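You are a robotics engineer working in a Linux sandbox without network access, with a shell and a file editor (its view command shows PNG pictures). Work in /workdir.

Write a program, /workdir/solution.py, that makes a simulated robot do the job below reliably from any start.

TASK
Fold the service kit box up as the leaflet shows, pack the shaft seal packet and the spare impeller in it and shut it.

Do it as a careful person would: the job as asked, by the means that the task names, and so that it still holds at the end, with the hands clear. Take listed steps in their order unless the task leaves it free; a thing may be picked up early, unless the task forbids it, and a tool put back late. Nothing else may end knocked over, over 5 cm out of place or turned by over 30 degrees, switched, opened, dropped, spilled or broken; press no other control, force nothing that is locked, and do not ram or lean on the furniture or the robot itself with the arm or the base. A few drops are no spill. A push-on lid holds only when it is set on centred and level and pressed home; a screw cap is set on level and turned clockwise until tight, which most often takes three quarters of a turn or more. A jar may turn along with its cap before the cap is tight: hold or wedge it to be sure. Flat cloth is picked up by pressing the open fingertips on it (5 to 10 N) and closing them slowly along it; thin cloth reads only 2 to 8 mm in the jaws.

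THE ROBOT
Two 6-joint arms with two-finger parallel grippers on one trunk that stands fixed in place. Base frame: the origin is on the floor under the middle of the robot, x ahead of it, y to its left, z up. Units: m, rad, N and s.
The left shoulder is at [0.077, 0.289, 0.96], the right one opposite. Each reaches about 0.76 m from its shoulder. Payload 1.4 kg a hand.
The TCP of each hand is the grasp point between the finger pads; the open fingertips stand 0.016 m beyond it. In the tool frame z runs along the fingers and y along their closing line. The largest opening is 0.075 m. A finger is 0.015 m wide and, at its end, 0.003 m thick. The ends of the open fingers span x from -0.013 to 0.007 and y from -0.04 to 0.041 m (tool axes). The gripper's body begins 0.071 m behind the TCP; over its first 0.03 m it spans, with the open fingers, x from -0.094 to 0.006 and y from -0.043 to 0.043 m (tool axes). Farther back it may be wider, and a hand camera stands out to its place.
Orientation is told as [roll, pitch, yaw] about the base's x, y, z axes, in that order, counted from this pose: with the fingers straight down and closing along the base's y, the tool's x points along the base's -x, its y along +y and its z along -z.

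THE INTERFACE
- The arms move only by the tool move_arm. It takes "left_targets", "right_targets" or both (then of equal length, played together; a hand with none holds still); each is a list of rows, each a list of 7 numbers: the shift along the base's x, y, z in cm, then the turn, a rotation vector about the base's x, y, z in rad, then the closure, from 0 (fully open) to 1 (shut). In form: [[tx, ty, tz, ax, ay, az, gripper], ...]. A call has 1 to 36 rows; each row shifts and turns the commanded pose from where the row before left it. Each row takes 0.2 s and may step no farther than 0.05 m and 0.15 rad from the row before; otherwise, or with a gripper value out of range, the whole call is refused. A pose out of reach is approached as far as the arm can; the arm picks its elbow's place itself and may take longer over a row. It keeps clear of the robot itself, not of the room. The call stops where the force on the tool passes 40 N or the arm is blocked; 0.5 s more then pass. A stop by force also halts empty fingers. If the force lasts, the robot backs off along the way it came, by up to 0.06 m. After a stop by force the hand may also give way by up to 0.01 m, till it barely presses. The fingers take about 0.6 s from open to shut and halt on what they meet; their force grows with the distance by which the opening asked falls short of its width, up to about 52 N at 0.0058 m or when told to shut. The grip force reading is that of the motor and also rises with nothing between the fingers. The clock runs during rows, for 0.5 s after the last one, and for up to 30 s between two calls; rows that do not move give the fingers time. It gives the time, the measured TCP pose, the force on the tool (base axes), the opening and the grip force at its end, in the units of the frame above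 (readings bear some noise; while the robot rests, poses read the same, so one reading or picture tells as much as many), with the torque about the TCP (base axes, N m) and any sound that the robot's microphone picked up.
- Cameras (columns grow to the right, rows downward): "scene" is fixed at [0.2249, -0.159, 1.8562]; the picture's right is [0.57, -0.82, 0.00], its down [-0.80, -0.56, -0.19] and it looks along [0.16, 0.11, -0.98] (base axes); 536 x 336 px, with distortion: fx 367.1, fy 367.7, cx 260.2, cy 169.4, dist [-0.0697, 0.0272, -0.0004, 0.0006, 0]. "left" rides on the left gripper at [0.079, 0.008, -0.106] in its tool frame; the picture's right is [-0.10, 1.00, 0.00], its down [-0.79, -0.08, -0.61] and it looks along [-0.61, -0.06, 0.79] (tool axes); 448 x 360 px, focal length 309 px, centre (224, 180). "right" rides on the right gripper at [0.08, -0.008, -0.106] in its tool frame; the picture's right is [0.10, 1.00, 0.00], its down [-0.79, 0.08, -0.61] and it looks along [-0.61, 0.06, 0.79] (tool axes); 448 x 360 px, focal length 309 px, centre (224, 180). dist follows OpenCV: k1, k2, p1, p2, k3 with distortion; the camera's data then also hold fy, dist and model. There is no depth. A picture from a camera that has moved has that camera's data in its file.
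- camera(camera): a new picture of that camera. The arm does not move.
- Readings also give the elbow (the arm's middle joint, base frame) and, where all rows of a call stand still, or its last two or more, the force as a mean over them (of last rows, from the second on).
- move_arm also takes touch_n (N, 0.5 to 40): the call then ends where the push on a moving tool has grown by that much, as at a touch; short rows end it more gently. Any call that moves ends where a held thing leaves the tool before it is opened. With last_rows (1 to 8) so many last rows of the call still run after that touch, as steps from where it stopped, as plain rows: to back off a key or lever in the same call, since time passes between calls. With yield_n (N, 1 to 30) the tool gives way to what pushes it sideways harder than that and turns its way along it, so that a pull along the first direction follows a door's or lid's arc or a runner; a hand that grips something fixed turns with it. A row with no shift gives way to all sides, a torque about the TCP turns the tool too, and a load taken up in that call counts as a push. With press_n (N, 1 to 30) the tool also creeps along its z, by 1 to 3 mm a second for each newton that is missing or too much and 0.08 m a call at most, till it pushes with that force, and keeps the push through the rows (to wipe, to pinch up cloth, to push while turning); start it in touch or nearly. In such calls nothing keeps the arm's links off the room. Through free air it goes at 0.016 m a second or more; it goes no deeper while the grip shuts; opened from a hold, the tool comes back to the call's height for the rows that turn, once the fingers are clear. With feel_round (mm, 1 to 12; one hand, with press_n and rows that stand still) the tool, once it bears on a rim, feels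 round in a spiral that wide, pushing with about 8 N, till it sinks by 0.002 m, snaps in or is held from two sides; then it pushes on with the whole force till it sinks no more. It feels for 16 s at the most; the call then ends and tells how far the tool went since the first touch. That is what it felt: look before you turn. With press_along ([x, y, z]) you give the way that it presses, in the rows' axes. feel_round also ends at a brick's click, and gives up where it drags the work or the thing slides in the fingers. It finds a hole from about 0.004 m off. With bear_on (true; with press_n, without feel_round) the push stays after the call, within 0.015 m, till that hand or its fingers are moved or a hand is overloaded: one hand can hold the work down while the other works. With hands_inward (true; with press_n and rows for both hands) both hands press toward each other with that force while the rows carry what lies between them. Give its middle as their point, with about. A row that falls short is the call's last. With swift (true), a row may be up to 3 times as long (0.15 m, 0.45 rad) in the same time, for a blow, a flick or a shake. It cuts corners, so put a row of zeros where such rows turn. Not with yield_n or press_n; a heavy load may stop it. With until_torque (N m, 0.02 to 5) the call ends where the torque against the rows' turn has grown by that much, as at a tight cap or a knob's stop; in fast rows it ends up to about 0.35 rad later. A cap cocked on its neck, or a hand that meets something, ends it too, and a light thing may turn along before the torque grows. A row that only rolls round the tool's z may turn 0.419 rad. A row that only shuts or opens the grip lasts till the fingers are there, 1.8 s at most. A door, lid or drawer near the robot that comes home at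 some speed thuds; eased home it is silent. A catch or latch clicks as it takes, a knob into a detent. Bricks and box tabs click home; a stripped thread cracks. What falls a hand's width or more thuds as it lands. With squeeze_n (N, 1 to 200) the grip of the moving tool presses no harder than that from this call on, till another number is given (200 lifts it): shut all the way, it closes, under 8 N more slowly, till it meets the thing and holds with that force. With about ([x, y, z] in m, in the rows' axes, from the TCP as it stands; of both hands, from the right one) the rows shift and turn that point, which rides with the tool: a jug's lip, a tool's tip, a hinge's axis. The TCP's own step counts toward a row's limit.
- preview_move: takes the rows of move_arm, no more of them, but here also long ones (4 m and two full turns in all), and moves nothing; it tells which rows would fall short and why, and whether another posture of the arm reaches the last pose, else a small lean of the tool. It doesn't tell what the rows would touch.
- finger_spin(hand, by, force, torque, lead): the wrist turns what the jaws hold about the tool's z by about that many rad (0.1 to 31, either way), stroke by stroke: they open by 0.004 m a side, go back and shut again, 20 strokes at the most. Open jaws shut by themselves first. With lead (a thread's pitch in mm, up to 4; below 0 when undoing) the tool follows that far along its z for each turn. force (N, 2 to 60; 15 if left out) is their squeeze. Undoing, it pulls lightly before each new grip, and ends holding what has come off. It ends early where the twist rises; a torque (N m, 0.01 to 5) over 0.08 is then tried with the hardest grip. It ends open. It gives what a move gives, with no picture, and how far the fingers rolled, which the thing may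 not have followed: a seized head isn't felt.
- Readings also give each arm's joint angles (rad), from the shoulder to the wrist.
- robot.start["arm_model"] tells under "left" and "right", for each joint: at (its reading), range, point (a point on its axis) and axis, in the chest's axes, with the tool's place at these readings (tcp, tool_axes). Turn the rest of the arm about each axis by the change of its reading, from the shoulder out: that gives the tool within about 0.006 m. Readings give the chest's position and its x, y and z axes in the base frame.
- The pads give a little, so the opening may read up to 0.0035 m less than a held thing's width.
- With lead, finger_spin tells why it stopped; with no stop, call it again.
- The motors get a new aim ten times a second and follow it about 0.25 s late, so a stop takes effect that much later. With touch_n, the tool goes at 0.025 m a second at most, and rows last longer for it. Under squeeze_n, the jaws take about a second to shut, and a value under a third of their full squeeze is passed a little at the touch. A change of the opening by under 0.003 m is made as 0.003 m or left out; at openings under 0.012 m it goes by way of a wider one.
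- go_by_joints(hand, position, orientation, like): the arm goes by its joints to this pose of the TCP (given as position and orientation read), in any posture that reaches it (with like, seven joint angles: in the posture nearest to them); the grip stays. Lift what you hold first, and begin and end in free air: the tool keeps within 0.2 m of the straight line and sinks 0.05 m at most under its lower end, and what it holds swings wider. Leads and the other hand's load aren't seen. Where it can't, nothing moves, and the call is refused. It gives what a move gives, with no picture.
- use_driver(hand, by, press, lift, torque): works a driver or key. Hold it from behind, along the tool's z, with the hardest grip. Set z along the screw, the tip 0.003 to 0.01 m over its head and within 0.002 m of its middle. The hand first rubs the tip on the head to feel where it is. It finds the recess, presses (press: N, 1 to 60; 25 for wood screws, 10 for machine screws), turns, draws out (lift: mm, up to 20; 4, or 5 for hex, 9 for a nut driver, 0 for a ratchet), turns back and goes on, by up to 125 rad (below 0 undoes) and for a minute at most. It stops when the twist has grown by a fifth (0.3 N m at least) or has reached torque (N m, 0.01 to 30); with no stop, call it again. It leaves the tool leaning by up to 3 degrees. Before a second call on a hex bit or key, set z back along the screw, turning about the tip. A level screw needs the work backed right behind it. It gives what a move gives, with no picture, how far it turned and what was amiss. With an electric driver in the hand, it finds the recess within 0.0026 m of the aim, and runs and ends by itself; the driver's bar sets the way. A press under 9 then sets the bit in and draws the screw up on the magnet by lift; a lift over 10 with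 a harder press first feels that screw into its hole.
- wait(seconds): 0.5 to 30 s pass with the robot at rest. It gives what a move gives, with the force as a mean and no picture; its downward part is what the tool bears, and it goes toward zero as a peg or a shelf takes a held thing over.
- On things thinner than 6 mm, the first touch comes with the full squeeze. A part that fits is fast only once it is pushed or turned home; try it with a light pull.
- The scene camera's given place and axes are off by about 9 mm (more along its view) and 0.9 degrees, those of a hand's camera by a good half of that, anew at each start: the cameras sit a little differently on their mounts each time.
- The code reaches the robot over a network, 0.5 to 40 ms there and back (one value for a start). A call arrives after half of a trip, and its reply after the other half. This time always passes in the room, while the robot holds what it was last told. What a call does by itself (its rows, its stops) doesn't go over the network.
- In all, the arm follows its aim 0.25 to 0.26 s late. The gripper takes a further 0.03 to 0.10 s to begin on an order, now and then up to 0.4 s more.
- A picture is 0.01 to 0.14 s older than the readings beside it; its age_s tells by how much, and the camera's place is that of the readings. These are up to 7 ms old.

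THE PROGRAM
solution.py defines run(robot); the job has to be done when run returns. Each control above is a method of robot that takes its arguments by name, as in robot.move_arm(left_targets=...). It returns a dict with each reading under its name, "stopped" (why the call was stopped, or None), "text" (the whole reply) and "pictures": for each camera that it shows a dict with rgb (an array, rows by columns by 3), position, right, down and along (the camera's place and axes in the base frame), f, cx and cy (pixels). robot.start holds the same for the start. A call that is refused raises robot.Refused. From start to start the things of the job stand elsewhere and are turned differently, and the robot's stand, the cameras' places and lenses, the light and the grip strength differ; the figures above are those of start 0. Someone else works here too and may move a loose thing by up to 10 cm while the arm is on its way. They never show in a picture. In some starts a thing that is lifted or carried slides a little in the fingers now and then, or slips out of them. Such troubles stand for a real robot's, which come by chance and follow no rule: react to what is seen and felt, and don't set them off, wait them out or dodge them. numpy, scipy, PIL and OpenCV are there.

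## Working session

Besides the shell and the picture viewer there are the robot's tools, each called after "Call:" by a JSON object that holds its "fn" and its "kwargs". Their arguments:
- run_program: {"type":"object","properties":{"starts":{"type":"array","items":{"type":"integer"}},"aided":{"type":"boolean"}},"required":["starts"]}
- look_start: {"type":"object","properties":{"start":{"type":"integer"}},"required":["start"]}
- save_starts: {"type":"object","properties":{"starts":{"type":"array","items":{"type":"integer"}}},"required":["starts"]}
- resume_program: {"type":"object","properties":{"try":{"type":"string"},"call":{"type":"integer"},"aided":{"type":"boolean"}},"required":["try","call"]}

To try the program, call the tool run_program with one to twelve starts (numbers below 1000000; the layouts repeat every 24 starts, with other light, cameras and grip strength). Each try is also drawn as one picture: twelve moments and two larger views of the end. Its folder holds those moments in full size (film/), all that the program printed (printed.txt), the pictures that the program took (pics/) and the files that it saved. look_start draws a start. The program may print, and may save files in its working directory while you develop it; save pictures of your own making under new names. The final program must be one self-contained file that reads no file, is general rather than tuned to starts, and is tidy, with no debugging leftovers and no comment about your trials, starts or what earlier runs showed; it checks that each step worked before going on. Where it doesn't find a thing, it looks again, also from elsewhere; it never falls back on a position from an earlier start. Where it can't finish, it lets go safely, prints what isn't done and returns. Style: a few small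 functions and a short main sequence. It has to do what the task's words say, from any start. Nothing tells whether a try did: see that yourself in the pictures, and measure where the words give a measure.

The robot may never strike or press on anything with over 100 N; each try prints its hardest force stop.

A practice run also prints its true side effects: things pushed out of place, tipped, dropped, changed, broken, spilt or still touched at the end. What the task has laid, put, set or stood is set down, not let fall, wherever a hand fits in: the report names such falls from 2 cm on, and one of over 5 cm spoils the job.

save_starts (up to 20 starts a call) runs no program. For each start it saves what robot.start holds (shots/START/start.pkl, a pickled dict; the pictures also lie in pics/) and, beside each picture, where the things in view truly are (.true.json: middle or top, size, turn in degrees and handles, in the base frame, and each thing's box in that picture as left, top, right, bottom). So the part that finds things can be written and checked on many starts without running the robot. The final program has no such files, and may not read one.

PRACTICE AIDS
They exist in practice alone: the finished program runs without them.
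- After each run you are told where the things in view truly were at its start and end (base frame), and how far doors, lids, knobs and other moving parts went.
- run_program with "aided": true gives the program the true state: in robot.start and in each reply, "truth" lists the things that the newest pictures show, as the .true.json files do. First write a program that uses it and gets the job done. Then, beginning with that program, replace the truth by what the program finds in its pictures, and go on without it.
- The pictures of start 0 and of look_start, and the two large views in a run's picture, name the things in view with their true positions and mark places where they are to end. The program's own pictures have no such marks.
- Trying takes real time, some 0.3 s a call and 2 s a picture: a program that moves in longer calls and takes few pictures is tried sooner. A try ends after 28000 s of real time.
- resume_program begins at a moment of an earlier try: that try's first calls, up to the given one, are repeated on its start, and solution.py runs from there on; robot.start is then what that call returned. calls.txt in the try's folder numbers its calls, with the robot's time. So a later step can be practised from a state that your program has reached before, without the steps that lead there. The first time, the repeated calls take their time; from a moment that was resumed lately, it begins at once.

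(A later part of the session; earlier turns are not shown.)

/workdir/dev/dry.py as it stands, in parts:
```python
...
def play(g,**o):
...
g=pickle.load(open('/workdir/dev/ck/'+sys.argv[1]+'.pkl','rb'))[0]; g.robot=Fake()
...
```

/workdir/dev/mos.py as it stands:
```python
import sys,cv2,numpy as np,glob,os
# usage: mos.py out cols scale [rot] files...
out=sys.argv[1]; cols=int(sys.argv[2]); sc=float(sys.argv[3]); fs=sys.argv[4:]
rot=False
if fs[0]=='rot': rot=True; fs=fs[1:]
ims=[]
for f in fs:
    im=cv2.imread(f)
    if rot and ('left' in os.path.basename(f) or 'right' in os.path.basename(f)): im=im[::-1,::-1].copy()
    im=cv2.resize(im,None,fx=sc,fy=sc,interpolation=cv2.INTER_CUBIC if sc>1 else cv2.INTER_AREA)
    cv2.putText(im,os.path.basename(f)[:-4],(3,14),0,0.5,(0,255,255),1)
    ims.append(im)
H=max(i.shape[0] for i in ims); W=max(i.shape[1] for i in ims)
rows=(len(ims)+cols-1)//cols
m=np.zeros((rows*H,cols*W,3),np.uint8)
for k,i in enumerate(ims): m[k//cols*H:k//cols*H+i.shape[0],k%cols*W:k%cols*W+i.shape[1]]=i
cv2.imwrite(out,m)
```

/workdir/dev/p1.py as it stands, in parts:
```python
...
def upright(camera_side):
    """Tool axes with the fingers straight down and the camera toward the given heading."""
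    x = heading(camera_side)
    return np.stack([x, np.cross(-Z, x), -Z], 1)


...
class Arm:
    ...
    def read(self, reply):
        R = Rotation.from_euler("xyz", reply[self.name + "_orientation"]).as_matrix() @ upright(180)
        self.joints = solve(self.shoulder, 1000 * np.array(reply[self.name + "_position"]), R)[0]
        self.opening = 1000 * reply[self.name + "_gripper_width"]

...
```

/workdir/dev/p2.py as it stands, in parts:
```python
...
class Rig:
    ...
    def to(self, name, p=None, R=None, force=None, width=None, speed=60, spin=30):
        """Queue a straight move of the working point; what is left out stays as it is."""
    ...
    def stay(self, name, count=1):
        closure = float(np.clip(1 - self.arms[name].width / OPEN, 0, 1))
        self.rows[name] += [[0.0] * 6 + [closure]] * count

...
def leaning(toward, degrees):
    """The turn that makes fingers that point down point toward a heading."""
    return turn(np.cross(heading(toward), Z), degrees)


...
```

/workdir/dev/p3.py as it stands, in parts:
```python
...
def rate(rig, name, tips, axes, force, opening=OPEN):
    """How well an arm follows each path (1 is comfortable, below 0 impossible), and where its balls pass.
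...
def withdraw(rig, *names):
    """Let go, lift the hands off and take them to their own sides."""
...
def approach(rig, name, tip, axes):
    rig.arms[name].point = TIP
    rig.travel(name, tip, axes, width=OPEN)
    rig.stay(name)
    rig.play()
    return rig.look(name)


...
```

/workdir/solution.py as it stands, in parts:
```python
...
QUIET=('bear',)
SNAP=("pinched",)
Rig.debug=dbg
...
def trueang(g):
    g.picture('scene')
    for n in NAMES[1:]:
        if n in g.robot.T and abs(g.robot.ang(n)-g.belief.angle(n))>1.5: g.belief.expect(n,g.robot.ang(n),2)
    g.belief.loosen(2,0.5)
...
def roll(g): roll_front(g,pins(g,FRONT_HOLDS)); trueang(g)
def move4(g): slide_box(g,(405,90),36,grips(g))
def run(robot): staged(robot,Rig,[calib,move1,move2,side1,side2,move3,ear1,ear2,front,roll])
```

```bash
cd /workdir; sed -n 290,545p dev/p3.py; cat dev/devkit.py dev/dry.py dev/scan.py dev/log.sh dev/last.sh
```

```text
        return station._replace(place=station.place * [1, 1, 0] + max(80, station.place[2] + 40) * Z, opening=OPEN, force=0 * Z)

    routes = [[above(r[0]), *r, above(r[-2])] for r in (route(*choice) for choice in choices)]
    tips = np.array([[s.place + s.axes @ (TIP - s.point) for s in r] for r in routes])
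    axes = np.array([[s.axes for s in r] for r in routes])
    score, name, i, j, parts = share_out(rig, tips, axes, np.array([s.force for s in routes[0]]),
                                         np.array([s.opening for s in routes[0]]), np.array(cost), holds)
    print(name, np.array(parts), choices[i], "hold", holds.tips[j], holds.axes[j, :, 2] * 10, holds.axes[j, :, 0] * 10)
    take_hold(rig, other(name), holds, j)
    rig.belief.loosen(2, 1.5)
    print("look", round(approach(rig, name, tips[i, 0], axes[i, 0]), 2))
    return name, choices[i]


def sweep(rig, name, stations, rows_held=15):
    """Carry a panel through the stations.

    The soft arm only keeps to the path if it is led by the panel's resistance, so that push is corrected on the way.
    """
    more = np.zeros(3)
    for k, s in enumerate(stations + stations[-1:] * 2):
        rig.arms[name].point = s.point
        rig.to(name, s.place, s.axes, (s.force + more) * (k > 0), s.opening, speed=40)
        rig.stay(name)
        rig.play()
        error = (s.place - rig.at(name)[0]) * (k > 0)
        more = more + (error / vec(11, 11, 8) if s.normal is None else error @ s.normal * s.normal / 10)
        more *= min(1, 3 / max(np.linalg.norm(more), 1e-6))
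        rig.debug(f"swept {s.place} {more}", name)
    rig.stay(name, rows_held)
    rig.play()
    rig.debug("held", name)


def back_off(rig, name, stations):
    for s in stations[::-1]:
        rig.arms[name].point = s.point
        rig.to(name, s.place, s.axes, 0 * Z, s.opening)


def set_after(held):
    """The angle to which a crease springs back."""
    return 0.635 * held - 6


def jaws_across(out, side, lean, tilt):
    """Tool axes with the jaws closing across a crease; the fingers lean along it and tilt toward the free edge."""
    along = np.cross(out, Z)
    return turn(along, tilt) @ turn(out, lean) @ upright(np.arctan2(along[1], along[0]) / DEG + side)


def finger(out, axes, opening):
    """The fingertip that lies farther along `out`, in the tool frame."""
    return TIP + np.sign(out @ axes[:, 1]) * opening / 2 * Y


# a point on its crease, the direction to its free edge, its length, the force that bends it there, places along it
Flap = namedtuple("Flap", "crease out length bend slides")
FLAPS = {"flap": Flap(FLAP * Y, Y, 44.7, 4.2, (-35, 0, 35)),
         "front": Flap(-END * Y, -Y, 109.2, 2.3, (-12, 0, 12)), "top": Flap(-129.6 * Y, -Y, 56.2, 4, (-12, 0, 12))}
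for _m, _tag in ((1, "+"), (-1, "-")):
    FLAPS["side" + _tag] = Flap(_m * SIDE * X, _m * X, 53.5, 3.7, (-40, -20, 0, 20, 40))
    FLAPS["wing" + _tag] = Flap(_m * WING * X + 215 * Y, _m * X, 45.5, 3.7, (-15, 0, 15))
EDGE_PUSH = 8.3


def hook_choices(flap):
    """Places along the crease, sides for the camera, leans and tilts, with their costs."""
    choices = list(product(flap.slides, (0, 180), range(-24, 25, 6), (-8, -18, -28)))
    return choices, [(lean / 35) ** 2 + abs(slide) / 300 + tilt / 100 for slide, _, lean, tilt in choices]


def hook_route(flap, angles, slide, side, lean, tilt):
    """The outer finger at the flat flap's edge, and then behind the flap at each of the angles."""
    crease, out, length, bend, _ = flap
    crease = crease + slide * np.abs(np.cross(out, Z)) + 6 * abs(np.sin(lean * DEG)) * Z
    axes = jaws_across(out, side, lean, -7)
    stations = [Station(crease + length * out, axes, OPEN, finger(out, axes, OPEN), -out, -3 * Z - EDGE_PUSH * out)]
    for angle in angles:
        now, opening = np.interp(angle, (70, 125), (-7, tilt)), np.interp(angle, (60, 100), (OPEN, 26))
        T, axes = turn(np.cross(out, Z), angle), jaws_across(out, side, lean, now)
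        overlap = np.interp(angle, (55, 85, 100, 135), (8, 13, 13, 9))
        place = T @ (length * out - CARD / 2 * Z - overlap * turn(np.cross(out, Z), max(90 - angle + now, 0)) @ out)
        place[2] = max(4, place[2] + CARD / 2)
        stations.append(Station(crease + place, axes, opening, finger(out, axes, opening), T @ Z if angle < 50 else None,
                                bend * T @ (Z - np.interp(angle, (35, 70), (1, 0)) * out)))
    return stations


def lift_edge(rig, name, flap, edge, axes):
    """Press a finger's pad against a flat flap's edge and carry the edge up by friction. Tells whether it came."""
    holder, out = other(name), flap.out
    held, press = rig.arms[holder].force @ rig.axes, min(EDGE_PUSH, 3 * flap.bend)
    rig.to(name, edge + 9 * out + 16 * Z, axes, speed=100)
    rig.stay(name)
    rig.to(name, edge + 9 * out, speed=25)
    rig.to(name, force=-4 * Z)
    rig.to(name, edge, force=-4 * Z - 6 * out, speed=15)
    rig.to(holder, force=held + 2 * out)
    rig.stay(name, 2)
    rig.play()
    rig.debug("at edge", name)
    crease = rig.at(name)[0] * [1, 1, 0] + edge[2] * Z - flap.length * out
    rig.to(name, force=-2 * Z - press * out)
    rig.to(holder, force=held + (press - 4.5) * out)
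    for angle in np.r_[0:21:1.5, 21:40:3]:
        T = turn(np.cross(out, Z), angle)
        rig.to(name, crease + flap.length * T @ out, force=T @ (flap.bend * min(0.08 + angle / 16.5, 1) * Z - press * out))
    rig.stay(name, 15)
    rig.play()
    rig.debug("lifted", name)
    came = np.linalg.norm(rig.at(name)[0] - rig.at(name, commanded=True)[0]) < 4.6 * press
    rig.to(name, force=np.zeros(3))
    rig.to(holder, force=held)
    rig.to(name, crease + (flap.length + 12) * out + 38 * Z)
    return came


def lift_flap(rig, name, flap, choice):
    """Raise a flat flap's edge far enough for a finger to get behind it."""
    edge, = hook_route(flap, (), *choice)
    rig.arms[name].point = edge.point
    if not any(lift_edge(rig, name, flap, edge.place, jaws_across(flap.out, *choice[1:3], tilt))
               for tilt in (-7, -4, -10, -6, -3, -12)):
        raise Stuck("a flap could not be lifted")
    rig.to(name, edge.place + 12 * flap.out + 5 * Z, edge.axes)
    rig.play(); rig.debug("released", name)


def bear_down(rig, name, station, depth):
    """Press ever harder till the finger has sunk by the given depth, and hold it there."""
    way = unit(station.force / np.linalg.norm(station.force) - Z)
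    rig.to(name, force=8 * way)
    rig.stay(name, 3)
    rig.play()
    start, force, sunk = rig.at(name)[0], 8, 0
    for _ in range(25):
        force = np.clip(force + np.clip((depth - sunk) / 4, -1, 1.5), 8, 20)
        rig.to(name, start + sunk * unit(station.force), force=force * way)
        rig.stay(name)
        rig.play()
        sunk = (rig.at(name)[0] - start) @ unit(station.force)
        rig.debug(f"bear {force:.1f} {sunk:.1f}", name)
        if sunk > depth - 1:
            break
    rig.to(name, force=(force - 3) * way)
    rig.stay(name, 15)
    rig.play()
    rig.debug("held", name)


def fold_flap(rig, panel, holds, over):
    """Lift a flap's edge, hook the finger behind it, carry it past upright and hold it till the crease has set."""
    flap = FLAPS[panel]
    choices, cost = hook_choices(flap)
    name, choice = team_up(rig, choices, lambda *c: hook_route(flap, (60, min(100, over), over), *c), cost, holds)
    lift_flap(rig, name, flap, choice)
    if panel.startswith("side"):
        stations = hook_route(flap, np.linspace(15, 138, 13), *choice)[1:]
        sweep(rig, name, stations, 0)
        bear_down(rig, name, stations[-1], 10.5)
    else:
        flap = flap._replace(length=min(flap.length, 97))
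        stations = hook_route(flap, np.arange(over, 10, -11)[::-1], *choice)[1:]
        sweep(rig, name, stations)
    back_off(rig, name, stations[5:])
    withdraw(rig, name, other(name))
    rig.belief.loosen(3, 1)
    rig.belief.expect(panel, set_after(over), 6)


BASE_PLACES = np.array([[x, y, CARD] for x in range(-40, 41, 20) for y in range(-60, 61, 20)])
LID_PLACES = np.array([[x, y, CARD] for x in (-45, -20, 0, 20, 45) for y in (170, 190, 210, 230)])


def nip(rig, name, squeeze=20):
    """Shut the jaws and tell whether they hold a single sheet of card."""
    rig.jaws(name, 0)
    rig.play(squeeze_n=squeeze)
    rig.debug("nipped", name)
    return 1 < rig.arms[name].opening < 4.5


def fold_ear(rig, m, n, holds, over=148):
    """Take an ear by its upper edge, swing it in past square and hold it till its crease has set."""
    wall, panel = "side" + "+-"[m < 0], ("front" if n < 0 else "back") + " ear" + "+-"[m < 0]

    def route(side, lean, count=5):
        stations = []
        for angle in np.linspace(rig.belief.angle(panel), over, count):
            R, t = panel_frame(rig, panel, **{panel: angle, wall: min(rig.belief.angle(wall), 87)})
            toward = np.angle(complex(*(n * R[:2, 1])), deg=True)
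            stations.append(Station(R @ vec(m * 126, n * (EAR + 37), CARD / 2) + t,
                                    leaning(toward, lean) @ upright(toward + side), 0, TIP, None, 0 * Z))
        return stations

    choices = list(product((0, 180), range(-24, 25, 6)))
    name, choice = team_up(rig, choices, route, [(lean / 40) ** 2 for _, lean in choices], holds)
    first, *stations = route(*choice, 18)
    rig.to(name, first.place + 25 * Z, first.axes, width=45)
    rig.to(name, first.place)
    rig.play()
    if not nip(rig, name):
        raise Stuck("the " + panel + " was missed")
    for s in stations:
        rig.to(name, s.place, s.axes, 0.7 * Z)
    rig.stay(name, 40)
    rig.play()
    rig.debug("held", name)
    back_off(rig, name, stations[11:])
    rig.play()
    rig.debug("back", name)
    withdraw(rig, name, other(name))
    rig.belief.loosen(3, 1)
    rig.belief.expect(panel, set_after(over), 8)


FRONT_HOLDS = np.array([[x, y, CARD] for x in (-25, 0, 25) for y in (15, 30, 45, 55)])
RAISE_HOLDS = np.array([[x, y, CARD] for x in (-25, 0, 25) for y in (10, 25, 40)])
# the angles of the front wall, its top and its inner wall; how far along that the finger pushes; how hard ahead and down
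ROLL = [(15, 10, 0, 52, 0, 0), (28, 10, 0, 44, 0, 0), (40, 10, 0, 38, 0.5, 0), (52, 10, 0, 32, 1.5, 0), (64, 12, 0, 28, 2, 0),
        (76, 15, 0, 26, 2.5, 0), (88, 20, 2, 26, 3, 0.5), (90, 32, 5, 26, 4, 2), (90, 46, 7, 26, 4, 4), (90, 60, 8, 26, 4, 6),
        (90, 74, 9, 26, 3, 7), (90, 88, 10, 26, 2, 8), (90, 90, 14, 28, 2, 8), (90, 90, 22, 30, 2, 8),
        (90, 90, 32, 32, 1, 7), (90, 90, 42, 35, 0, 7), (90, 90, 50, 39, 0, 6), (90, 90, 57, 44, 0, 5), (90, 90, 63, 50, 0, 4)]


def roll_front(rig, holds):
    """Push the front wall upright, roll its inner wall over the ears and squeeze the two together till the tabs click."""
    def route(slide, side, lean, tilt, steps=[ROLL[k] for k in (0, 6, 11, -1)]):
        stations = []
        for front, top, inner, radius, ahead, down in steps:
            R, t = panel_frame(rig, "inner", front=front, top=top, inner=inner)
            place, normal = R @ vec(slide, -136.5 - radius, 0) + t, R[:, 2]
            axes = jaws_across(-Y, side, lean, -np.interp(top + inner, (90, 140), (tilt, 0)))
            opening = np.interp(top + inner, (100, 125), (58, place[1] + END + 6))
            back = np.array([[0, 0, 0], [0, 3, 0], [0, 7.5, -13]]) * [1, np.sign(axes[1, 1]), 1] @ axes.T
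            stations.append(Station(place - (back @ normal).max() * normal, axes, opening, finger(Y, axes, opening),
                                    None, vec(0, ahead, -down)))
        return stations

    choices = list(product((-15, 0, 15), (0, 180), range(-24, 25, 6), (-10, 0, 10, 20)))
    name, choice = team_up(rig, choices, route, [(lean / 35) ** 2 + abs(slide) / 300 - tilt / 50
                                                 for slide, _, lean, tilt in choices], holds)
    rig.jaws(name, 58)
    sweep(rig, name, route(*choice, ROLL), 2)
    for squeeze in (10, 20, 30, 50):
        rig.jaws(name, 0)
        rig.stay(name, 5)
        rig.play(squeeze_n=squeeze)
        rig.debug("pinched", name)
    withdraw(rig, name, other(name))
    rig.belief.loosen(3, 1)
    for panel in ("front", "top", "inner", "front ear+", "front ear-", "side+", "side-"):
        rig.belief.expect(panel, 90, 2)
import sys,os,pickle,glob,time,numpy as np,cv2
np.set_printoptions(precision=1,suppress=True,linewidth=220)
SHORT={'left side':'side-','right side':'side+','left front ear':'front ear-','right front ear':'front ear+','left back ear':'back ear-','right back ear':'back ear+',
 'front wall':'front','wall top':'top','inner wall':'inner','back wall':'back','lid':'lid','lid flap':'flap','left lid wing':'wing-','right lid wing':'wing+'}
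AB={'side-':'s-','side+':'s+','front ear-':'fe-','front ear+':'fe+','back ear-':'be-','back ear+':'be+','front':'fr','top':'tp','inner':'in','back':'bk','lid':'ld','flap':'fl','wing-':'w-','wing+':'w+'}
class Spy:
    "wraps the robot: counts calls, keeps the truth"
    def __init__(s,robot):
        s.r=robot; s.start=robot.start; s.Refused=robot.Refused; s.T={}; s.n=0; s.pics=[]; s.take(robot.start)
    def take(s,r):
        if 'clock' in r: s.clock=r['clock']
        if 'left_position' in r: s.last=r
        t=r.get('truth',[]); t=t if isinstance(t,list) else t['things']
        for x in t: n=x['name'].replace('service kit box ',''); s.T[SHORT.get(n,n)]=x
    def __getattr__(s,k):
        f=getattr(s.r,k)
        def g(**kw):
            r=f(**kw); s.n+=1; s.take(r)
            if k!='preview_move':
                odd=[l for l in r['text'].split('\n') if l and not l.startswith(('stops so far','left_','right_','clock','chest','left joints','right joints'))]
                if odd and k!='camera': print('   !',s.n,str(odd)[:300])
            if k=='camera': s.pics.append(dict(n=s.n,cam=kw['camera'],pic=r['pictures'][kw['camera']],r={a:b for a,b in s.last.items() if a.startswith(('left_','right_'))},T=dict(s.T)))
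            return r
        return g
    def ang(s,n): return s.T[n]['now']
    def box(s): b=s.T['service kit box']; return np.array(b['centre'])*1000,b['yaw']
def show(rig,tag,hands='',est=False):
    s=rig.robot; o=[f'{s.n} {tag}']
    for h,a in rig.arms.items():
        if h[0] in hands: o.append(f"{h[0]}:"+'%.0f,%.0f,%.0f'%tuple(rig.at(h)[0])+' P%.0f,%.0f,%.0f'%tuple(rig.push(h))+f" w{a.opening:.1f} g{s.last[h+'_grasp_force']:.0f}")
    if 'service kit box' in s.T:
        c,y=s.box(); b=np.r_[c,y,s.T['service kit box']['tilt']]; old=s.__dict__.setdefault('old',{})
        if est or np.abs(b-old.get('b',0)).max()>2.5: o.append(f"box{c.round().astype(int)} {y:.0f} t{b[4]:.0f}"); old['b']=b
        for n,t in s.T.items():
            if 'now' in t and (abs(t['now']-old.get(n,0))>1 or est and abs(t['now'])>1.5): o.append(f"{AB[n]}={t['now']:.0f}"); old[n]=t['now']
    if est: o.append(f"| est{rig.belief.x[:4]} "+' '.join(f"{AB[n]}={rig.belief.angle(n):.0f}" for n in AB if abs(rig.belief.angle(n))>0.9))
    print(*o)
def key(r): return f"{r['clock']:.1f}_"+'_'.join(f'{v:.3f}' for v in list(r['left_position'])+list(r['right_position']))
def staged(robot,Rig,stages):
    "runs the stages; after each one a checkpoint is saved, which a resumed run picks up"
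    sys.stdout=open('log.txt','w',buffering=1)
    spy=Spy(robot); first=0; rig=None
    if robot.start['clock']>0:
        best=None
        for f in glob.glob('/workdir/dev/ck/*.key'):
            v=np.loadtxt(f); d=abs(v[0]-spy.clock)*0.003+np.abs(v[1:]-np.r_[spy.last['left_position'],spy.last['right_position']]).sum()
            if best is None or d<best[0]: best=(d,f)
        print('resume',best); rig,name,spy.T,spy.n=pickle.load(open(best[1][:-4]+'.pkl','rb')); rig.robot=spy; spy.take(robot.start); rig.note(robot.start)
        for h,a in rig.arms.items(): a.cal=rig.belief.x[rig.belief.CAL[h]]
        first=[f.__name__ for f in stages].index(name)+1
    else: rig=Rig(spy)
    try:
        for f in stages[first:]:
            f(rig); spy.take(spy.wait(seconds=0.5)); show(rig,'== '+f.__name__,est=True)
            rig.robot=None; p=f"/workdir/dev/ck/{os.path.basename(os.getcwd())}_{f.__name__}"
            pickle.dump((rig,f.__name__,spy.T,spy.n),open(p+'.pkl','wb')); rig.robot=spy
            np.savetxt(p+'.key',np.r_[spy.clock,spy.last['left_position'],spy.last['right_position']])
    except Exception:
        import traceback; print(traceback.format_exc()[-1500:]); show(rig,'failed','lr',True)
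    pickle.dump(spy.pics,open('pics.pkl','wb'))
"dry run: python3 dev/dry.py CHECKPOINT stage... ; arms follow their aims exactly"
import sys; sys.path.insert(0,'/workdir/dev'); sys.path.insert(0,'/workdir')
import solution as S, pickle, collections, time
from solution import *
class Fake:
    n=0; clock=0; T={}; last=collections.defaultdict(lambda:9.0)
    def ang(s,n): return 0
    def box(s): return np.zeros(3),0
def play(g,**o):
    for h,r in g.rows.items():
        r=np.array(r)
        if len(r):
            a,b=np.linalg.norm(r[:,:3],axis=1).max(),np.linalg.norm(r[:,3:6],axis=1).max()
            if a>5 or b>0.15: print('  ROW TOO LONG',h,a,b)
        arm=g.arms[h]; arm.joints=arm.aim; arm.opening=arm.width if arm.width>0 else 2.3
    def bl(arm):
        tcp,R,_,p=chain(arm.shoulder,arm.sent); return np.r_[tcp+BALLS*[1,arm.opening/75,1]@R.T,p[3:4],0.6*p[3:4]+0.4*p[2:3]]
    gap=(cdist(*map(bl,g.arms.values()))-RADII-RADII[:,None]).min()
    if gap<15: print('  GAP',round(gap))
    g.rows={h:[] for h in HANDS}; g.grip={h:9 for h in HANDS}
Rig.play=play; Rig.picture=lambda g,c:None; Rig.look=lambda g,h:1; Rig.debug=lambda *a:None; S.trueang=S.truebox=lambda g:None; S.show=lambda *a,**k:None
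g=pickle.load(open('/workdir/dev/ck/'+sys.argv[1]+'.pkl','rb'))[0]; g.robot=Fake()
for h,a in g.arms.items(): a.cal=g.belief.x[g.belief.CAL[h]]
for n in sys.argv[2:]:
    t=time.time(); getattr(S,n)(g); print('==',n,round(time.time()-t,1))
"python3 dev/scan.py OP angles x,y,yaw ... : plan scores"
import sys; sys.path.insert(0,'/workdir/dev'); sys.path.insert(0,'/workdir')
import solution as S, p3, pickle
from solution import *
class Done(Exception): pass
real=share_out
def team(*a):
    r=real(*a); raise Done('%5.2f %s %s'%(r[0],r[1][0],np.array(r[4][:3]).round(1)))
p3.share_out=team
g=pickle.load(open('/workdir/dev/ck/030_start21_calib.pkl','rb'))[0]
for kv in sys.argv[2].split(','):
    if '=' in kv: k,v=kv.split('='); g.belief.expect(k.replace('_',' '),float(v),1)
for p in sys.argv[3:]:
    x,y,yaw=map(float,p.split(',')); g.belief.x[:2]=x,y; g.belief.x[3]=yaw; g.use_box_frame(); o=[]
    for op in sys.argv[1].split(','):
        try: getattr(S,op)(g)
        except Done as e: o.append(str(e))
    print(p,*o,sep=' | ',flush=True)
#!/bin/bash
/workdir/dev/last.sh ${2:-4} ${3:-0.9} ${4:-8} ${1:-250} | sed 's/swept \[[^]]*\] \[[^]]*\]/sw/; s/ w[0-9.]* g[0-2] / /; s/ w[0-9.]* g[0-2]$//; s/| est.*//' | cut -c1-150
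#!/bin/bash
# prints log of newest run and makes a mosaic of its pictures
cd /workdir; R=$(ls -d runs/*/ | sort -V | tail -1); echo $R
cat $R/log.txt 2>/dev/null | grep -v "^    \|^  File\|^resume\|^Traceback\|stops so far.: [0-9]*.\]" | cut -c1-260 | tail -${4:-80}
python3 dev/mos.py dev/out/m.png ${1:-4} ${2:-0.9} rot $(ls $R/pics/*.png | grep -v /000_ | tail -${3:-12})
```

```bash
cd /workdir; R=runs/080_start21; ls $R; tail -20 $R/log.txt | cut -c1-330; grep -n -i "click\|sound" -r $R/*.txt | head; tail -5 $R/calls.txt; tail -c 1500 $R/printed.txt
```

```text
calls.txt
film
film.png
log.txt
pics
pics.pkl
printed.txt
solution.py
208 swept [  0.  -59.8  83. ] [-0.1 -0.9  0. ] r:1,-63,84 P-1,5,-5 w56.6 g0 in=10 tp=14
209 swept [  0.  -52.3  76.8] [-0.2 -0.6 -0.2] r:2,-56,79 P-1,5,-6 w56.6 g0 in=12 tp=29
210 swept [  0.  -47.1  69.2] [-0.4 -0.8  0.4] r:2,-45,64 P-0,3,-5 w56.8 g0 tp=64
211 swept [  0.  -44.3  61.1] [-0.5 -0.8  1.2] r:2,-44,55 P-1,2,-6 w56.8 g0 in=11 tp=82
212 swept [  0.  -43.7  52.6] [-0.6 -0.7  2. ] r:1,-45,46 P-1,1,-6 w56.9 g1 tp=96 s+=90
213 swept [  0.  -42.2  49.2] [-0.6 -0.8  2.8] r:-0,-41,43 P-1,1,-5 w56.8 g0 tp=98
214 swept [  0.  -41.3  44.7] [-0.5 -1.   2.8] r:-1,-37,40 P-1,0,-5 w51.1 g1 in=15
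215 swept [  0.  -41.8  38.8] [-0.4 -1.3  2.7] r:-0,-38,39 P-1,-0,-5 w42.5 g1 in=18
216 swept [  0.  -42.7  32.2] [-0.4 -1.3  2.6] r:-0,-43,33 P-0,-1,-4 w39.6 g1 in=30
217 swept [  0.  -43.5  25.6] [-0.4 -1.4  2.2] r:-0,-43,28 P-1,-1,-6 w39.6 g1 in=36
218 swept [  0.  -44.5  18.4] [-0.2 -1.5  2.2] r:-2,-43,19 P-0,-2,-3 w39.6 g1 in=45
219 swept [  0.  -45.7  10.6] [ 0.1 -1.6  2.3] r:-3,-45,10 P0,-2,-2 w36.8 g1 in=53
220 swept [  0.  -45.7  10.6] [ 0.3 -1.7  2.4] r:-3,-45,10 P0,-2,-2 w36.8 g1
221 swept [  0.  -45.7  10.6] [ 0.5 -1.7  2.4] r:-3,-45,10 P1,-2,-2 w36.7 g1
222 held r:-3,-45,10 P1,-2,-2 w36.7 g0
224 pinched r:-2,-47,8 P0,-2,-2 w26.7 g11 in=62 tp=96
226 pinched r:-2,-48,9 P0,-1,-2 w24.3 g17 in=71 tp=91 fr=89
228 pinched r:-3,-53,9 P0,-0,-2 w10.3 g13 in=110 tp=69 fr=90
230 pinched r:-2,-54,8 P0,-0,-2 w8.6 g44 tp=70
235 == roll box[391 -34 741] 20 t0 fe-=90 s-=90 in=109 tp=70 fr=90 be-=-32 be+=-35 s+=90 fe+=90 | est[391.  -44.3 744.9  19.4] s-=90 s+=90 fe-=90 fe+=90 be-=-32 be+=-35 fr=90 tp=70 in=109
231 444.9 s move_arm
232 448.4 s move_arm
233 453.9 s move_arm
234 453.9 s camera
235 455.0 s wait
```

View /workdir/start0/pics/000_scene.png

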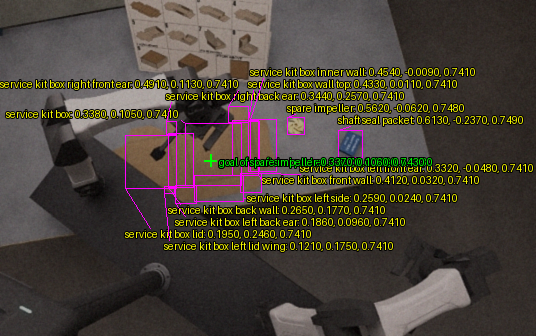

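```bash
cd /workdir; ls runs/080_start21/pics | tail -12; ls runs/080_start21/film; python3 dev/mos.py dev/out/m.png 2 1.5 rot $(ls runs/080_start21/pics/*right.png | tail -4); python3 - <<'E'
import pickle
p=pickle.load(open('/workdir/runs/080_start21/pics.pkl','rb'))
T=p[-1]['T']
for k in ('inner','top','front','service kit box'): print(k,T[k])
print(p[-1]['r'].keys())
E
```

```text
246_right.json
246_right.png
271_right.json
271_right.png
273_right.json
273_right.png
276_right.json
276_right.png
278_right.json
278_right.png
282_scene.json
282_scene.png
00_396s.png
01_396s.png
02_417s.png
03_417s.png
04_417s.png
05_441s.png
06_441s.png
07_454s.png
08_454s.png
09_454s.png
10_455s.png
11_455s.png
inner {'name': 'service kit box inner wall', 'centre': [0.414, -0.099, 0.771], 'handles': [[0.414, -0.099, 0.753]], 'moves': 'turns', 'axis': [-0.94, -0.34, 0.0], 'pivot': [0.414, -0.1, 0.797], 'now': 108.7, 'shut_open': [90.0, 0.0]}
top {'name': 'service kit box wall top', 'centre': [0.415, -0.103, 0.796], 'moves': 'turns', 'axis': [-0.94, -0.34, 0.0], 'pivot': [0.416, -0.106, 0.795], 'now': 69.6, 'shut_open': [90.0, 0.0]}
front {'name': 'service kit box front wall', 'centre': [0.416, -0.106, 0.768], 'moves': 'turns', 'axis': [-0.94, -0.34, 0.0], 'pivot': [0.416, -0.106, 0.741], 'now': 89.8, 'shut_open': [90.0, 0.0]}
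service kit box {'name': 'service kit box', 'centre': [0.391, -0.034, 0.741], 'size': [0.173, 0.153, 0.003], 'yaw': 20.0, 'tilt': 0, 'foot_top_z': [0.74, 0.743]}
dict_keys(['left_position', 'left_orientation', 'left_contact_force', 'left_ft_torque', 'left_gripper_width', 'left_grasp_force', 'left_joint angles', 'left_elbow', 'right_position', 'right_orientation', 'right_contact_force', 'right_ft_torque', 'right_gripper_width', 'right_grasp_force', 'right_joint angles', 'right_elbow'])
```

View /workdir/dev/out/m.png

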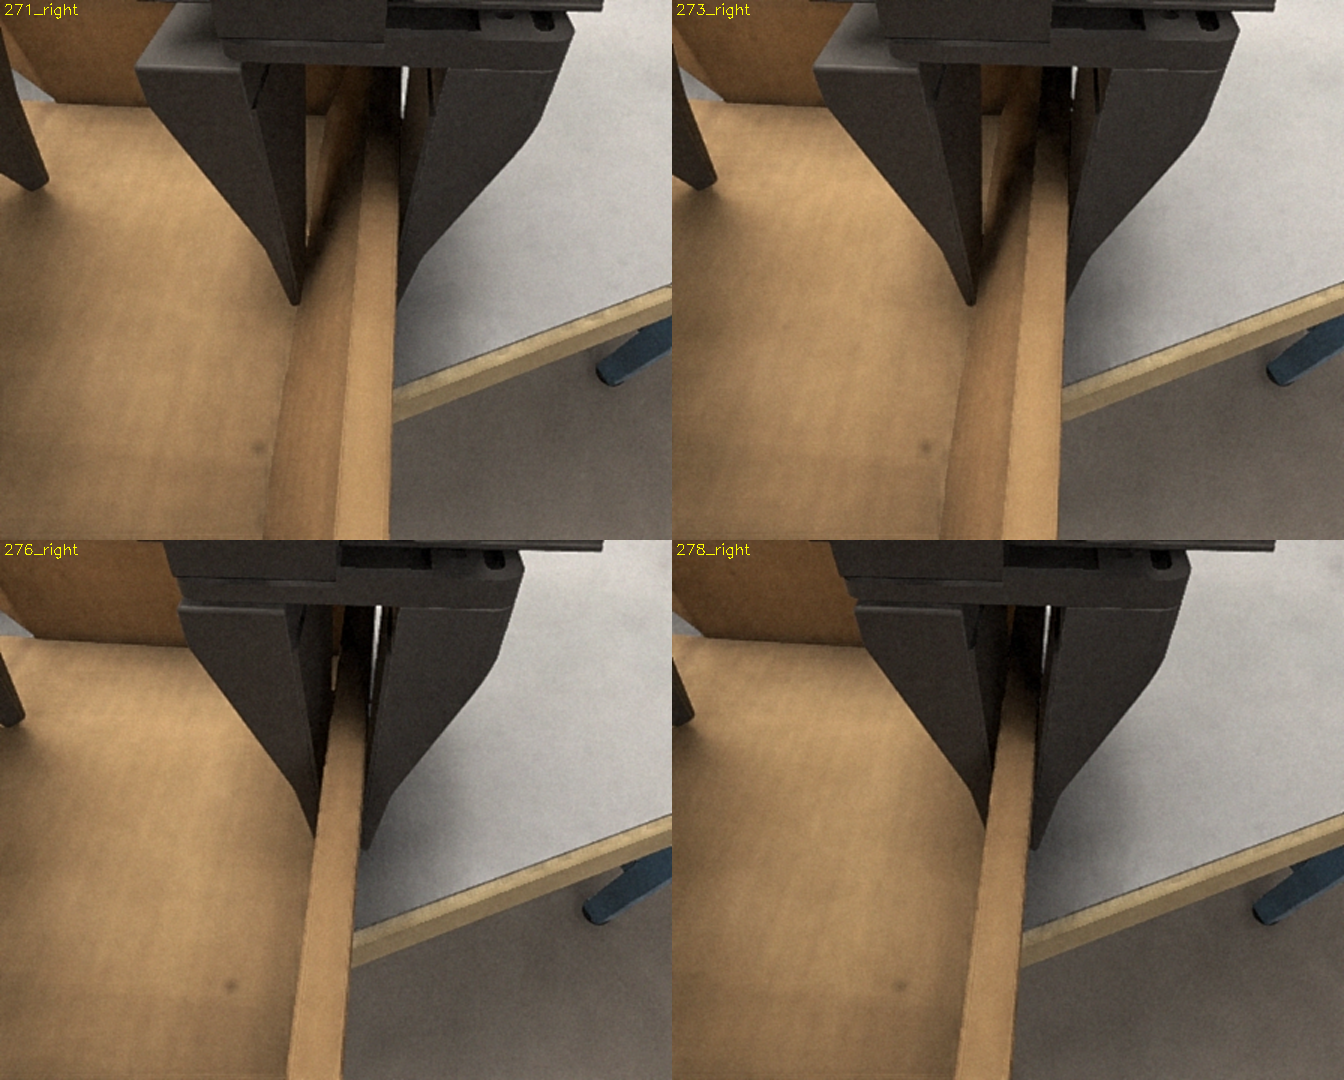

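```bash
cd /workdir; cat >> dev/p3.py <<'E'


def seat_tabs(rig):
    """Press the front wall's top down with both fingertips."""
    choices = list(product((0, 180), range(-20, 21, 10)))
    axes = np.array([leaning(90, lean) @ upright(90 + side) for side, lean in choices])
    place = vec(0, -73.5, 57)
    tips = np.broadcast_to(place + [30 * Z, 0 * Z], (len(axes), 2, 3))
    scores = {name: rate(rig, name, tips, np.stack([axes] * 2, 1), np.array([0 * Z, -18 * Z]))[0] - np.abs(choices)[:, 1] / 50
              for name in HANDS}
    name = max(HANDS, key=lambda n: scores[n].max())
    print(name, scores[name])
    print("look", approach(rig, name, place + 50 * Z, axes[scores[name].argmax()]))
    rig.to(name, place + 10 * Z)
    rig.to(name, place, speed=20)
    for press in (4, 8, 12, 16, 20):
        rig.to(name, force=-press * Z)
        rig.stay(name, 3)
        rig.play()
        rig.debug("pressed", name)
    withdraw(rig, name)
E
python3 - <<'E'
import re
s=open('/workdir/solution.py').read()
s=s.replace('SNAP=("pinched",)','SNAP=("pressed",)')
s=s.replace("def move4","def seat(g): print(g.robot.last.keys(), g.robot.last['text'][-600:]); seat_tabs(g); trueang(g)\ndef move4")
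s=s.replace("front,roll])","front,roll,seat,ear3,ear4])")
open('/workdir/solution.py','w').write(s)
E
sed -i 's/print(g.robot.last.keys(), g.robot.last\[.text.\]\[-600:\]); //' solution.py; python3 dev/dry.py 080_start21_roll seat ear3 ear4
```

```text
right [0.4 0.6 0.8 0.6 0.5 0.5 0.7 0.9 0.7 0.5]
look 1
== seat 0.0
left [0.8 0.8 2.6] (0, 6) hold [-45. 210.   3.] [  0.   0. -10.] [ 8.7 -5.   0. ]
look 1
== ear3 0.6
right [ 0.8  0.9 34.7] (180, 12) hold [ 45. 210.   4.] [-1.5  0.9 -9.8] [-8.5  4.9  1.7]
look 1
== ear4 0.7
```

Call:
{"fn": "resume_program", "kwargs": {"try": "080_start21", "call": 235, "aided": true}}

```text
start 21: the program ran to its end; ended at 498 s after 23 calls; force stops 0; side effects: kit box lid is still touched; kit box right back ear is still touched; picture: runs/081_start21/film.png
truly, at the start (base frame, m): service kit box middle [0.501, 0.055, 0.741], turned 19.0 degrees; shaft seal packet middle [0.767, -0.179, 0.749], turned -83.0 degrees; service kit box inside top [0.5, 0.056, 0.743], turned 19.0 degrees; spare impeller middle [0.632, -0.221, 0.748], turned -42.0 degrees; service kit box lid flap middle [0.407, 0.334, 0.741], turned to 0.0 degrees (shut 90.0, open 0.0); service kit box left front ear middle [0.426, -0.079, 0.741], turned to -0.0 degrees (shut 90.0, open 0.0); service kit box lid middle [0.436, 0.245, 0.741], turned to 0.0 degrees (shut 90.0, open 0.0); service kit box left side middle [0.393, 0.018, 0.741], turned to -0.0 degrees (shut 90.0, open 0.0); service kit box left lid wing middle [0.339, 0.216, 0.741], turned to 0.0 degrees (shut 90.0, open 0.0); service kit box right lid wing middle [0.532, 0.281, 0.741], turned to 0.0 degrees (shut 90.0, open 0.0); service kit box inner wall middle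 [0.552, -0.1, 0.741], turned to -0.0 degrees (shut 90.0, open 0.0); service kit box wall top middle [0.543, -0.072, 0.741], turned to -0.0 degrees (shut 90.0, open 0.0); service kit box front wall middle [0.534, -0.043, 0.741], turned to -0.0 degrees (shut 90.0, open 0.0); service kit box left back ear middle [0.361, 0.116, 0.741], turned to 0.0 degrees (shut 90.0, open 0.0); service kit box back wall middle [0.468, 0.152, 0.741], turned to -0.0 degrees (shut 90.0, open 0.0); service kit box right back ear middle [0.575, 0.188, 0.741], turned to 0.0 degrees (shut 90.0, open 0.0)
truly, at the end (base frame, m): service kit box middle [0.391, -0.034, 0.742], turned 20.0 degrees; shaft seal packet middle [0.767, -0.179, 0.749], turned -83.0 degrees; service kit box inside top [0.39, -0.032, 0.744], turned 20.0 degrees; spare impeller middle [0.632, -0.221, 0.748], turned -42.0 degrees; service kit box right back ear middle [0.455, 0.092, 0.768], turned to -36.2 degrees (shut 90.0, open 0.0); service kit box lid middle [0.323, 0.156, 0.741], turned to -0.0 degrees (shut 90.0, open 0.0); service kit box left lid wing middle [0.226, 0.124, 0.742], turned to 0.3 degrees (shut 90.0, open 0.0); service kit box lid flap middle [0.292, 0.244, 0.742], turned to 0.2 degrees (shut 90.0, open 0.0); service kit box right side middle [0.472, -0.005, 0.769], turned to 90.8 degrees (shut 90.0, open 0.0); service kit box right lid wing middle [0.418, 0.193, 0.742], turned to 0.4 degrees (shut 90.0, open 0.0); service kit box back wall middle [0.356, 0.063, 0.741], turned to 0.4 degrees (shut 90.0, open 0.0); service kit box left back ear middle [0.261, 0.024, 0.768], turned to -31.9 degrees (shut 90.0, open 0.0); service kit box inner wall middle [0.414, -0.099, 0.772], turned to 106.9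 degrees (shut 90.0, open 0.0); service kit box wall top middle [0.415, -0.103, 0.797], turned to 69.9 degrees (shut 90.0, open 0.0); service kit box left side middle [0.309, -0.063, 0.769], turned to 90.0 degrees (shut 90.0, open 0.0); leaflet middle [0.771, 0.264, 0.873], turned -49.0 degrees
truly, parts that move: service kit box lid flap turns from 90 (shut) to 0 (open) degrees: 0 at the start, 0 to 0.3 on the way, 0.2 at the end; service kit box left front ear turns from 90 (shut) to 0 (open) degrees: -0 at the start, -0 to 90.1 on the way, 89.6 at the end; service kit box lid turns from 90 (shut) to 0 (open) degrees: 0 at the start, -0.2 to 0 on the way, -0 at the end; service kit box left side turns from 90 (shut) to 0 (open) degrees: -0 at the start, -0 to 90.1 on the way, 90 at the end; service kit box left lid wing turns from 90 (shut) to 0 (open) degrees: 0 at the start, 0 to 0.3 on the way, 0.3 at the end; service kit box right lid wing turns from 90 (shut) to 0 (open) degrees: 0 at the start, 0 to 0.5 on the way, 0.4 at the end; service kit box inner wall turns from 90 (shut) to 0 (open) degrees: -0 at the start, -0 to 109.9 on the way, 106.9 at the end; service kit box wall top turns from 90 (shut) to 0 (open) degrees: -0 at the start, -0 to 98.4 on the way, 69.9 at the end
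```

```bash
cd /workdir; dev/log.sh 60
```

```text
runs/081_start21/
right [0.4 0.6 0.8 0.6 0.5 0.5 0.7 0.9 0.7 0.5]
look 0.8571428571428571
239 pressed r:0,-74,57 P0,0,-4 box[391 -34 741] 20 t0 fe-=90 s-=90 in=108 tp=70 fr=90 be-=-32 be+=-35 s+=90 fe+=90
241 pressed r:0,-73,56 P0,-0,-8
243 pressed r:-0,-73,56 P0,-0,-12
245 pressed r:-1,-73,55 P-0,0,-16
247 pressed r:-1,-73,54 P-0,0,-20
250 == seat box[391 -34 741] 20 t0 fe-=90 s-=90 in=108 tp=70 fr=90 be-=-32 be+=-35 s+=90 fe+=90 
left [0.4 0.8 7.4] (0, 12) hold [-45. 210.   3.] [  0.   0. -10.] [ 8.7 -5.   0. ]
   ! 253 ["right hand out of reach, approached as far as the arm can: row 9 (row 9: the arm would meet the robot's body; short by 0.011 m and 0.017 ra
253 hold 0.78 r:-46,211,3 P0,0,-19
look 0.96
   ! 256 ['left hand out of reach, approached as far as the arm can: row 5 (row 5: the arm would meet the other arm; short by 0.003 m and 0.0 rad)']
257 nipped l:110,104,39 P-0,0,-0 w2.6 g16
   ! 258 ['left hand out of reach, approached as far as the arm can: row 1 (row 1: the arm would meet the other arm; short by 0.005 m and 0.105 rad)']
p1.Stuck: a move fell short

258 failed l:110,104,39 P-4,27,-83 w2.6 g16 r:-46,212,3 P0,0,-19 box[391 -34 742] 20 t0 fe-=90 s-=90 in=107 tp=70 fr=90 be-=-32 be+=-36 s+=91 fe+=90 
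```

```bash
cd /workdir; ls runs/081_start21/pics; python3 dev/mos.py dev/out/m.png 2 1.7 rot $(ls runs/081_start21/pics/*right.png | sed -n '2p;6p;7p;8p')
```

```text
286_right.json
286_right.png
288_right.json
288_right.png
291_right.json
291_right.png
293_right.json
293_right.png
295_right.json
295_right.png
297_right.json
297_right.png
299_scene.json
299_scene.png
302_right.json
302_right.png
305_left.json
305_left.png
```

View /workdir/dev/out/m.png

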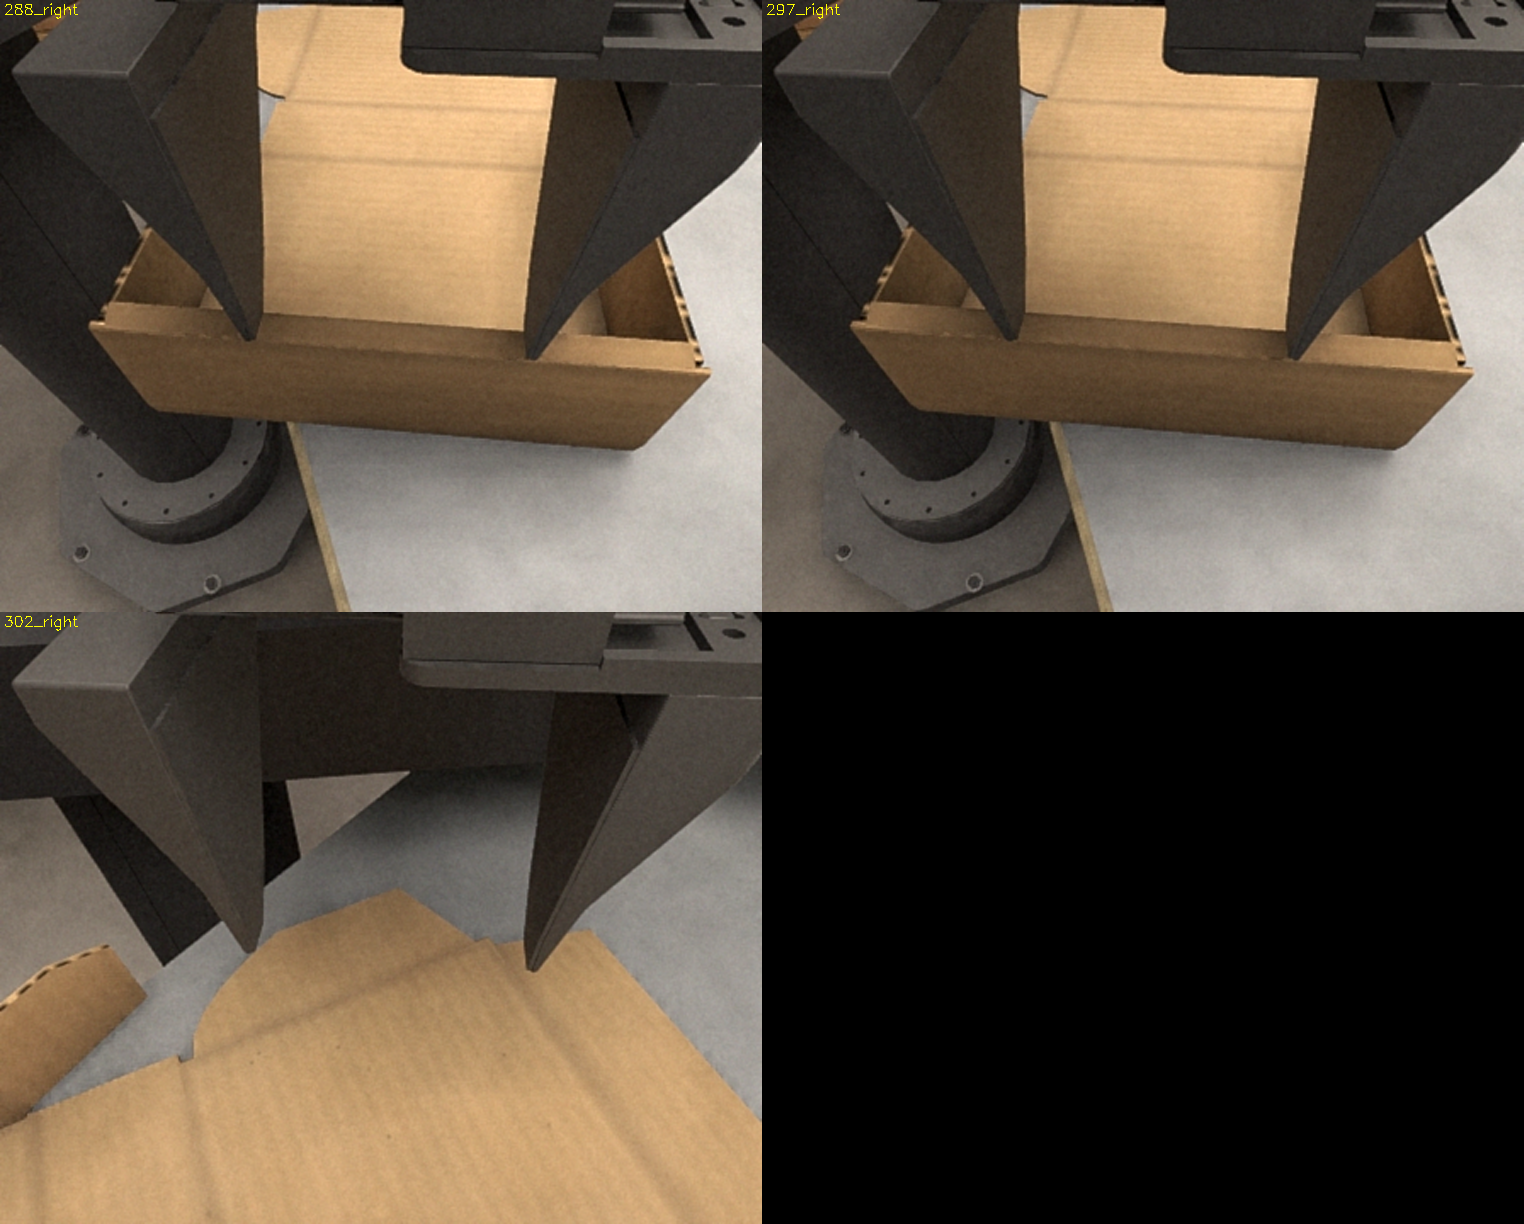

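```bash
cd /workdir; cat > /tmp/edit.py <<'E'
s=open('/workdir/solution.py').read()
s=s.replace("def move4","""def peek(g):
    for x in (45,-45):
        approach(g,'right',vec(x,-45,65),upright(90))
    approach(g,'right',vec(0,-20,30),leaning(-90,20)@upright(90))
    g.to('right',vec(0,-20,80))
    withdraw(g,'right')
def move4""")
s=s.replace("front,roll,seat,ear3,ear4])","front,roll,peek])")
open('/workdir/solution.py','w').write(s)
E
python3 /tmp/edit.py; python3 dev/dry.py 080_start21_roll peek; rm dev/ck/081*
```

```text
== peek 0.0
```

Call:
{"fn": "resume_program", "kwargs": {"try": "080_start21", "call": 235, "aided": true}}

```text
start 21: the program ran to its end; ended at 468 s after 8 calls; force stops 0; side effects: none; picture: runs/082_start21/film.png
truly, at the start (base frame, m): service kit box middle [0.501, 0.055, 0.741], turned 19.0 degrees; shaft seal packet middle [0.767, -0.179, 0.749], turned -83.0 degrees; service kit box inside top [0.5, 0.056, 0.743], turned 19.0 degrees; spare impeller middle [0.632, -0.221, 0.748], turned -42.0 degrees; service kit box lid flap middle [0.407, 0.334, 0.741], turned to 0.0 degrees (shut 90.0, open 0.0); service kit box left front ear middle [0.426, -0.079, 0.741], turned to -0.0 degrees (shut 90.0, open 0.0); service kit box lid middle [0.436, 0.245, 0.741], turned to 0.0 degrees (shut 90.0, open 0.0); service kit box left side middle [0.393, 0.018, 0.741], turned to -0.0 degrees (shut 90.0, open 0.0); service kit box left lid wing middle [0.339, 0.216, 0.741], turned to 0.0 degrees (shut 90.0, open 0.0); service kit box right lid wing middle [0.532, 0.281, 0.741], turned to 0.0 degrees (shut 90.0, open 0.0); service kit box inner wall middle [0.552, -0.1, 0.741], turned to -0.0 degrees (shut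 90.0, open 0.0); service kit box wall top middle [0.543, -0.072, 0.741], turned to -0.0 degrees (shut 90.0, open 0.0); service kit box front wall middle [0.534, -0.043, 0.741], turned to -0.0 degrees (shut 90.0, open 0.0); service kit box left back ear middle [0.361, 0.116, 0.741], turned to 0.0 degrees (shut 90.0, open 0.0); service kit box back wall middle [0.468, 0.152, 0.741], turned to -0.0 degrees (shut 90.0, open 0.0); service kit box right back ear middle [0.575, 0.188, 0.741], turned to 0.0 degrees (shut 90.0, open 0.0)
truly, at the end (base frame, m): service kit box middle [0.391, -0.034, 0.741], turned 20.0 degrees; shaft seal packet middle [0.767, -0.179, 0.749], turned -83.0 degrees; service kit box inside top [0.39, -0.032, 0.743], turned 20.0 degrees; spare impeller middle [0.632, -0.221, 0.748], turned -42.0 degrees; service kit box lid flap middle [0.292, 0.244, 0.742], turned to 0.2 degrees (shut 90.0, open 0.0); service kit box lid middle [0.323, 0.156, 0.742], turned to -0.2 degrees (shut 90.0, open 0.0); service kit box right lid wing middle [0.418, 0.193, 0.742], turned to 0.5 degrees (shut 90.0, open 0.0); service kit box wall top middle [0.415, -0.103, 0.796], turned to 69.6 degrees (shut 90.0, open 0.0); service kit box left lid wing middle [0.226, 0.124, 0.742], turned to 0.3 degrees (shut 90.0, open 0.0); service kit box front wall middle [0.416, -0.106, 0.768], turned to 89.8 degrees (shut 90.0, open 0.0); service kit box inner wall middle [0.414, -0.099, 0.771], turned to 108.7 degrees (shut 90.0, open 0.0); service kit box left side middle [0.309, -0.063, 0.768], turned to 90.1 degrees (shut 90.0, open 0.0); service kit box right back ear middle [0.455, 0.092, 0.768], turned to -35.2 degrees (shut 90.0, open 0.0); service kit box back wall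 middle [0.356, 0.063, 0.742], turned to 0.1 degrees (shut 90.0, open 0.0); service kit box left back ear middle [0.262, 0.024, 0.768], turned to -31.9 degrees (shut 90.0, open 0.0); service kit box right side middle [0.472, -0.005, 0.768], turned to 90.1 degrees (shut 90.0, open 0.0)
truly, parts that move: service kit box lid flap turns from 90 (shut) to 0 (open) degrees: 0 at the start, 0 to 0.2 on the way, 0.2 at the end; service kit box left front ear turns from 90 (shut) to 0 (open) degrees: -0 at the start, -0 to 89.6 on the way, 89.6 at the end; service kit box lid turns from 90 (shut) to 0 (open) degrees: 0 at the start, -0.2 to 0 on the way, -0.2 at the end; service kit box left side turns from 90 (shut) to 0 (open) degrees: -0 at the start, -0 to 90.1 on the way, 90.1 at the end; service kit box left lid wing turns from 90 (shut) to 0 (open) degrees: 0 at the start, 0 to 0.3 on the way, 0.3 at the end; service kit box right lid wing turns from 90 (shut) to 0 (open) degrees: 0 at the start, 0 to 0.5 on the way, 0.5 at the end; service kit box inner wall turns from 90 (shut) to 0 (open) degrees: -0 at the start, -0 to 108.7 on the way, 108.7 at the end; service kit box wall top turns from 90 (shut) to 0 (open) degrees: -0 at the start, -0 to 69.6 on the way, 69.6 at the end
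```

```bash
cd /workdir; dev/log.sh 60 2 1.8 3
```

```text
runs/082_start21/
243 == peek box[391 -34 741] 20 t0 fe-=90 s-=90 in=109 tp=70 fr=90 be-=-32 be+=-35 s+=90 fe+=90 
```

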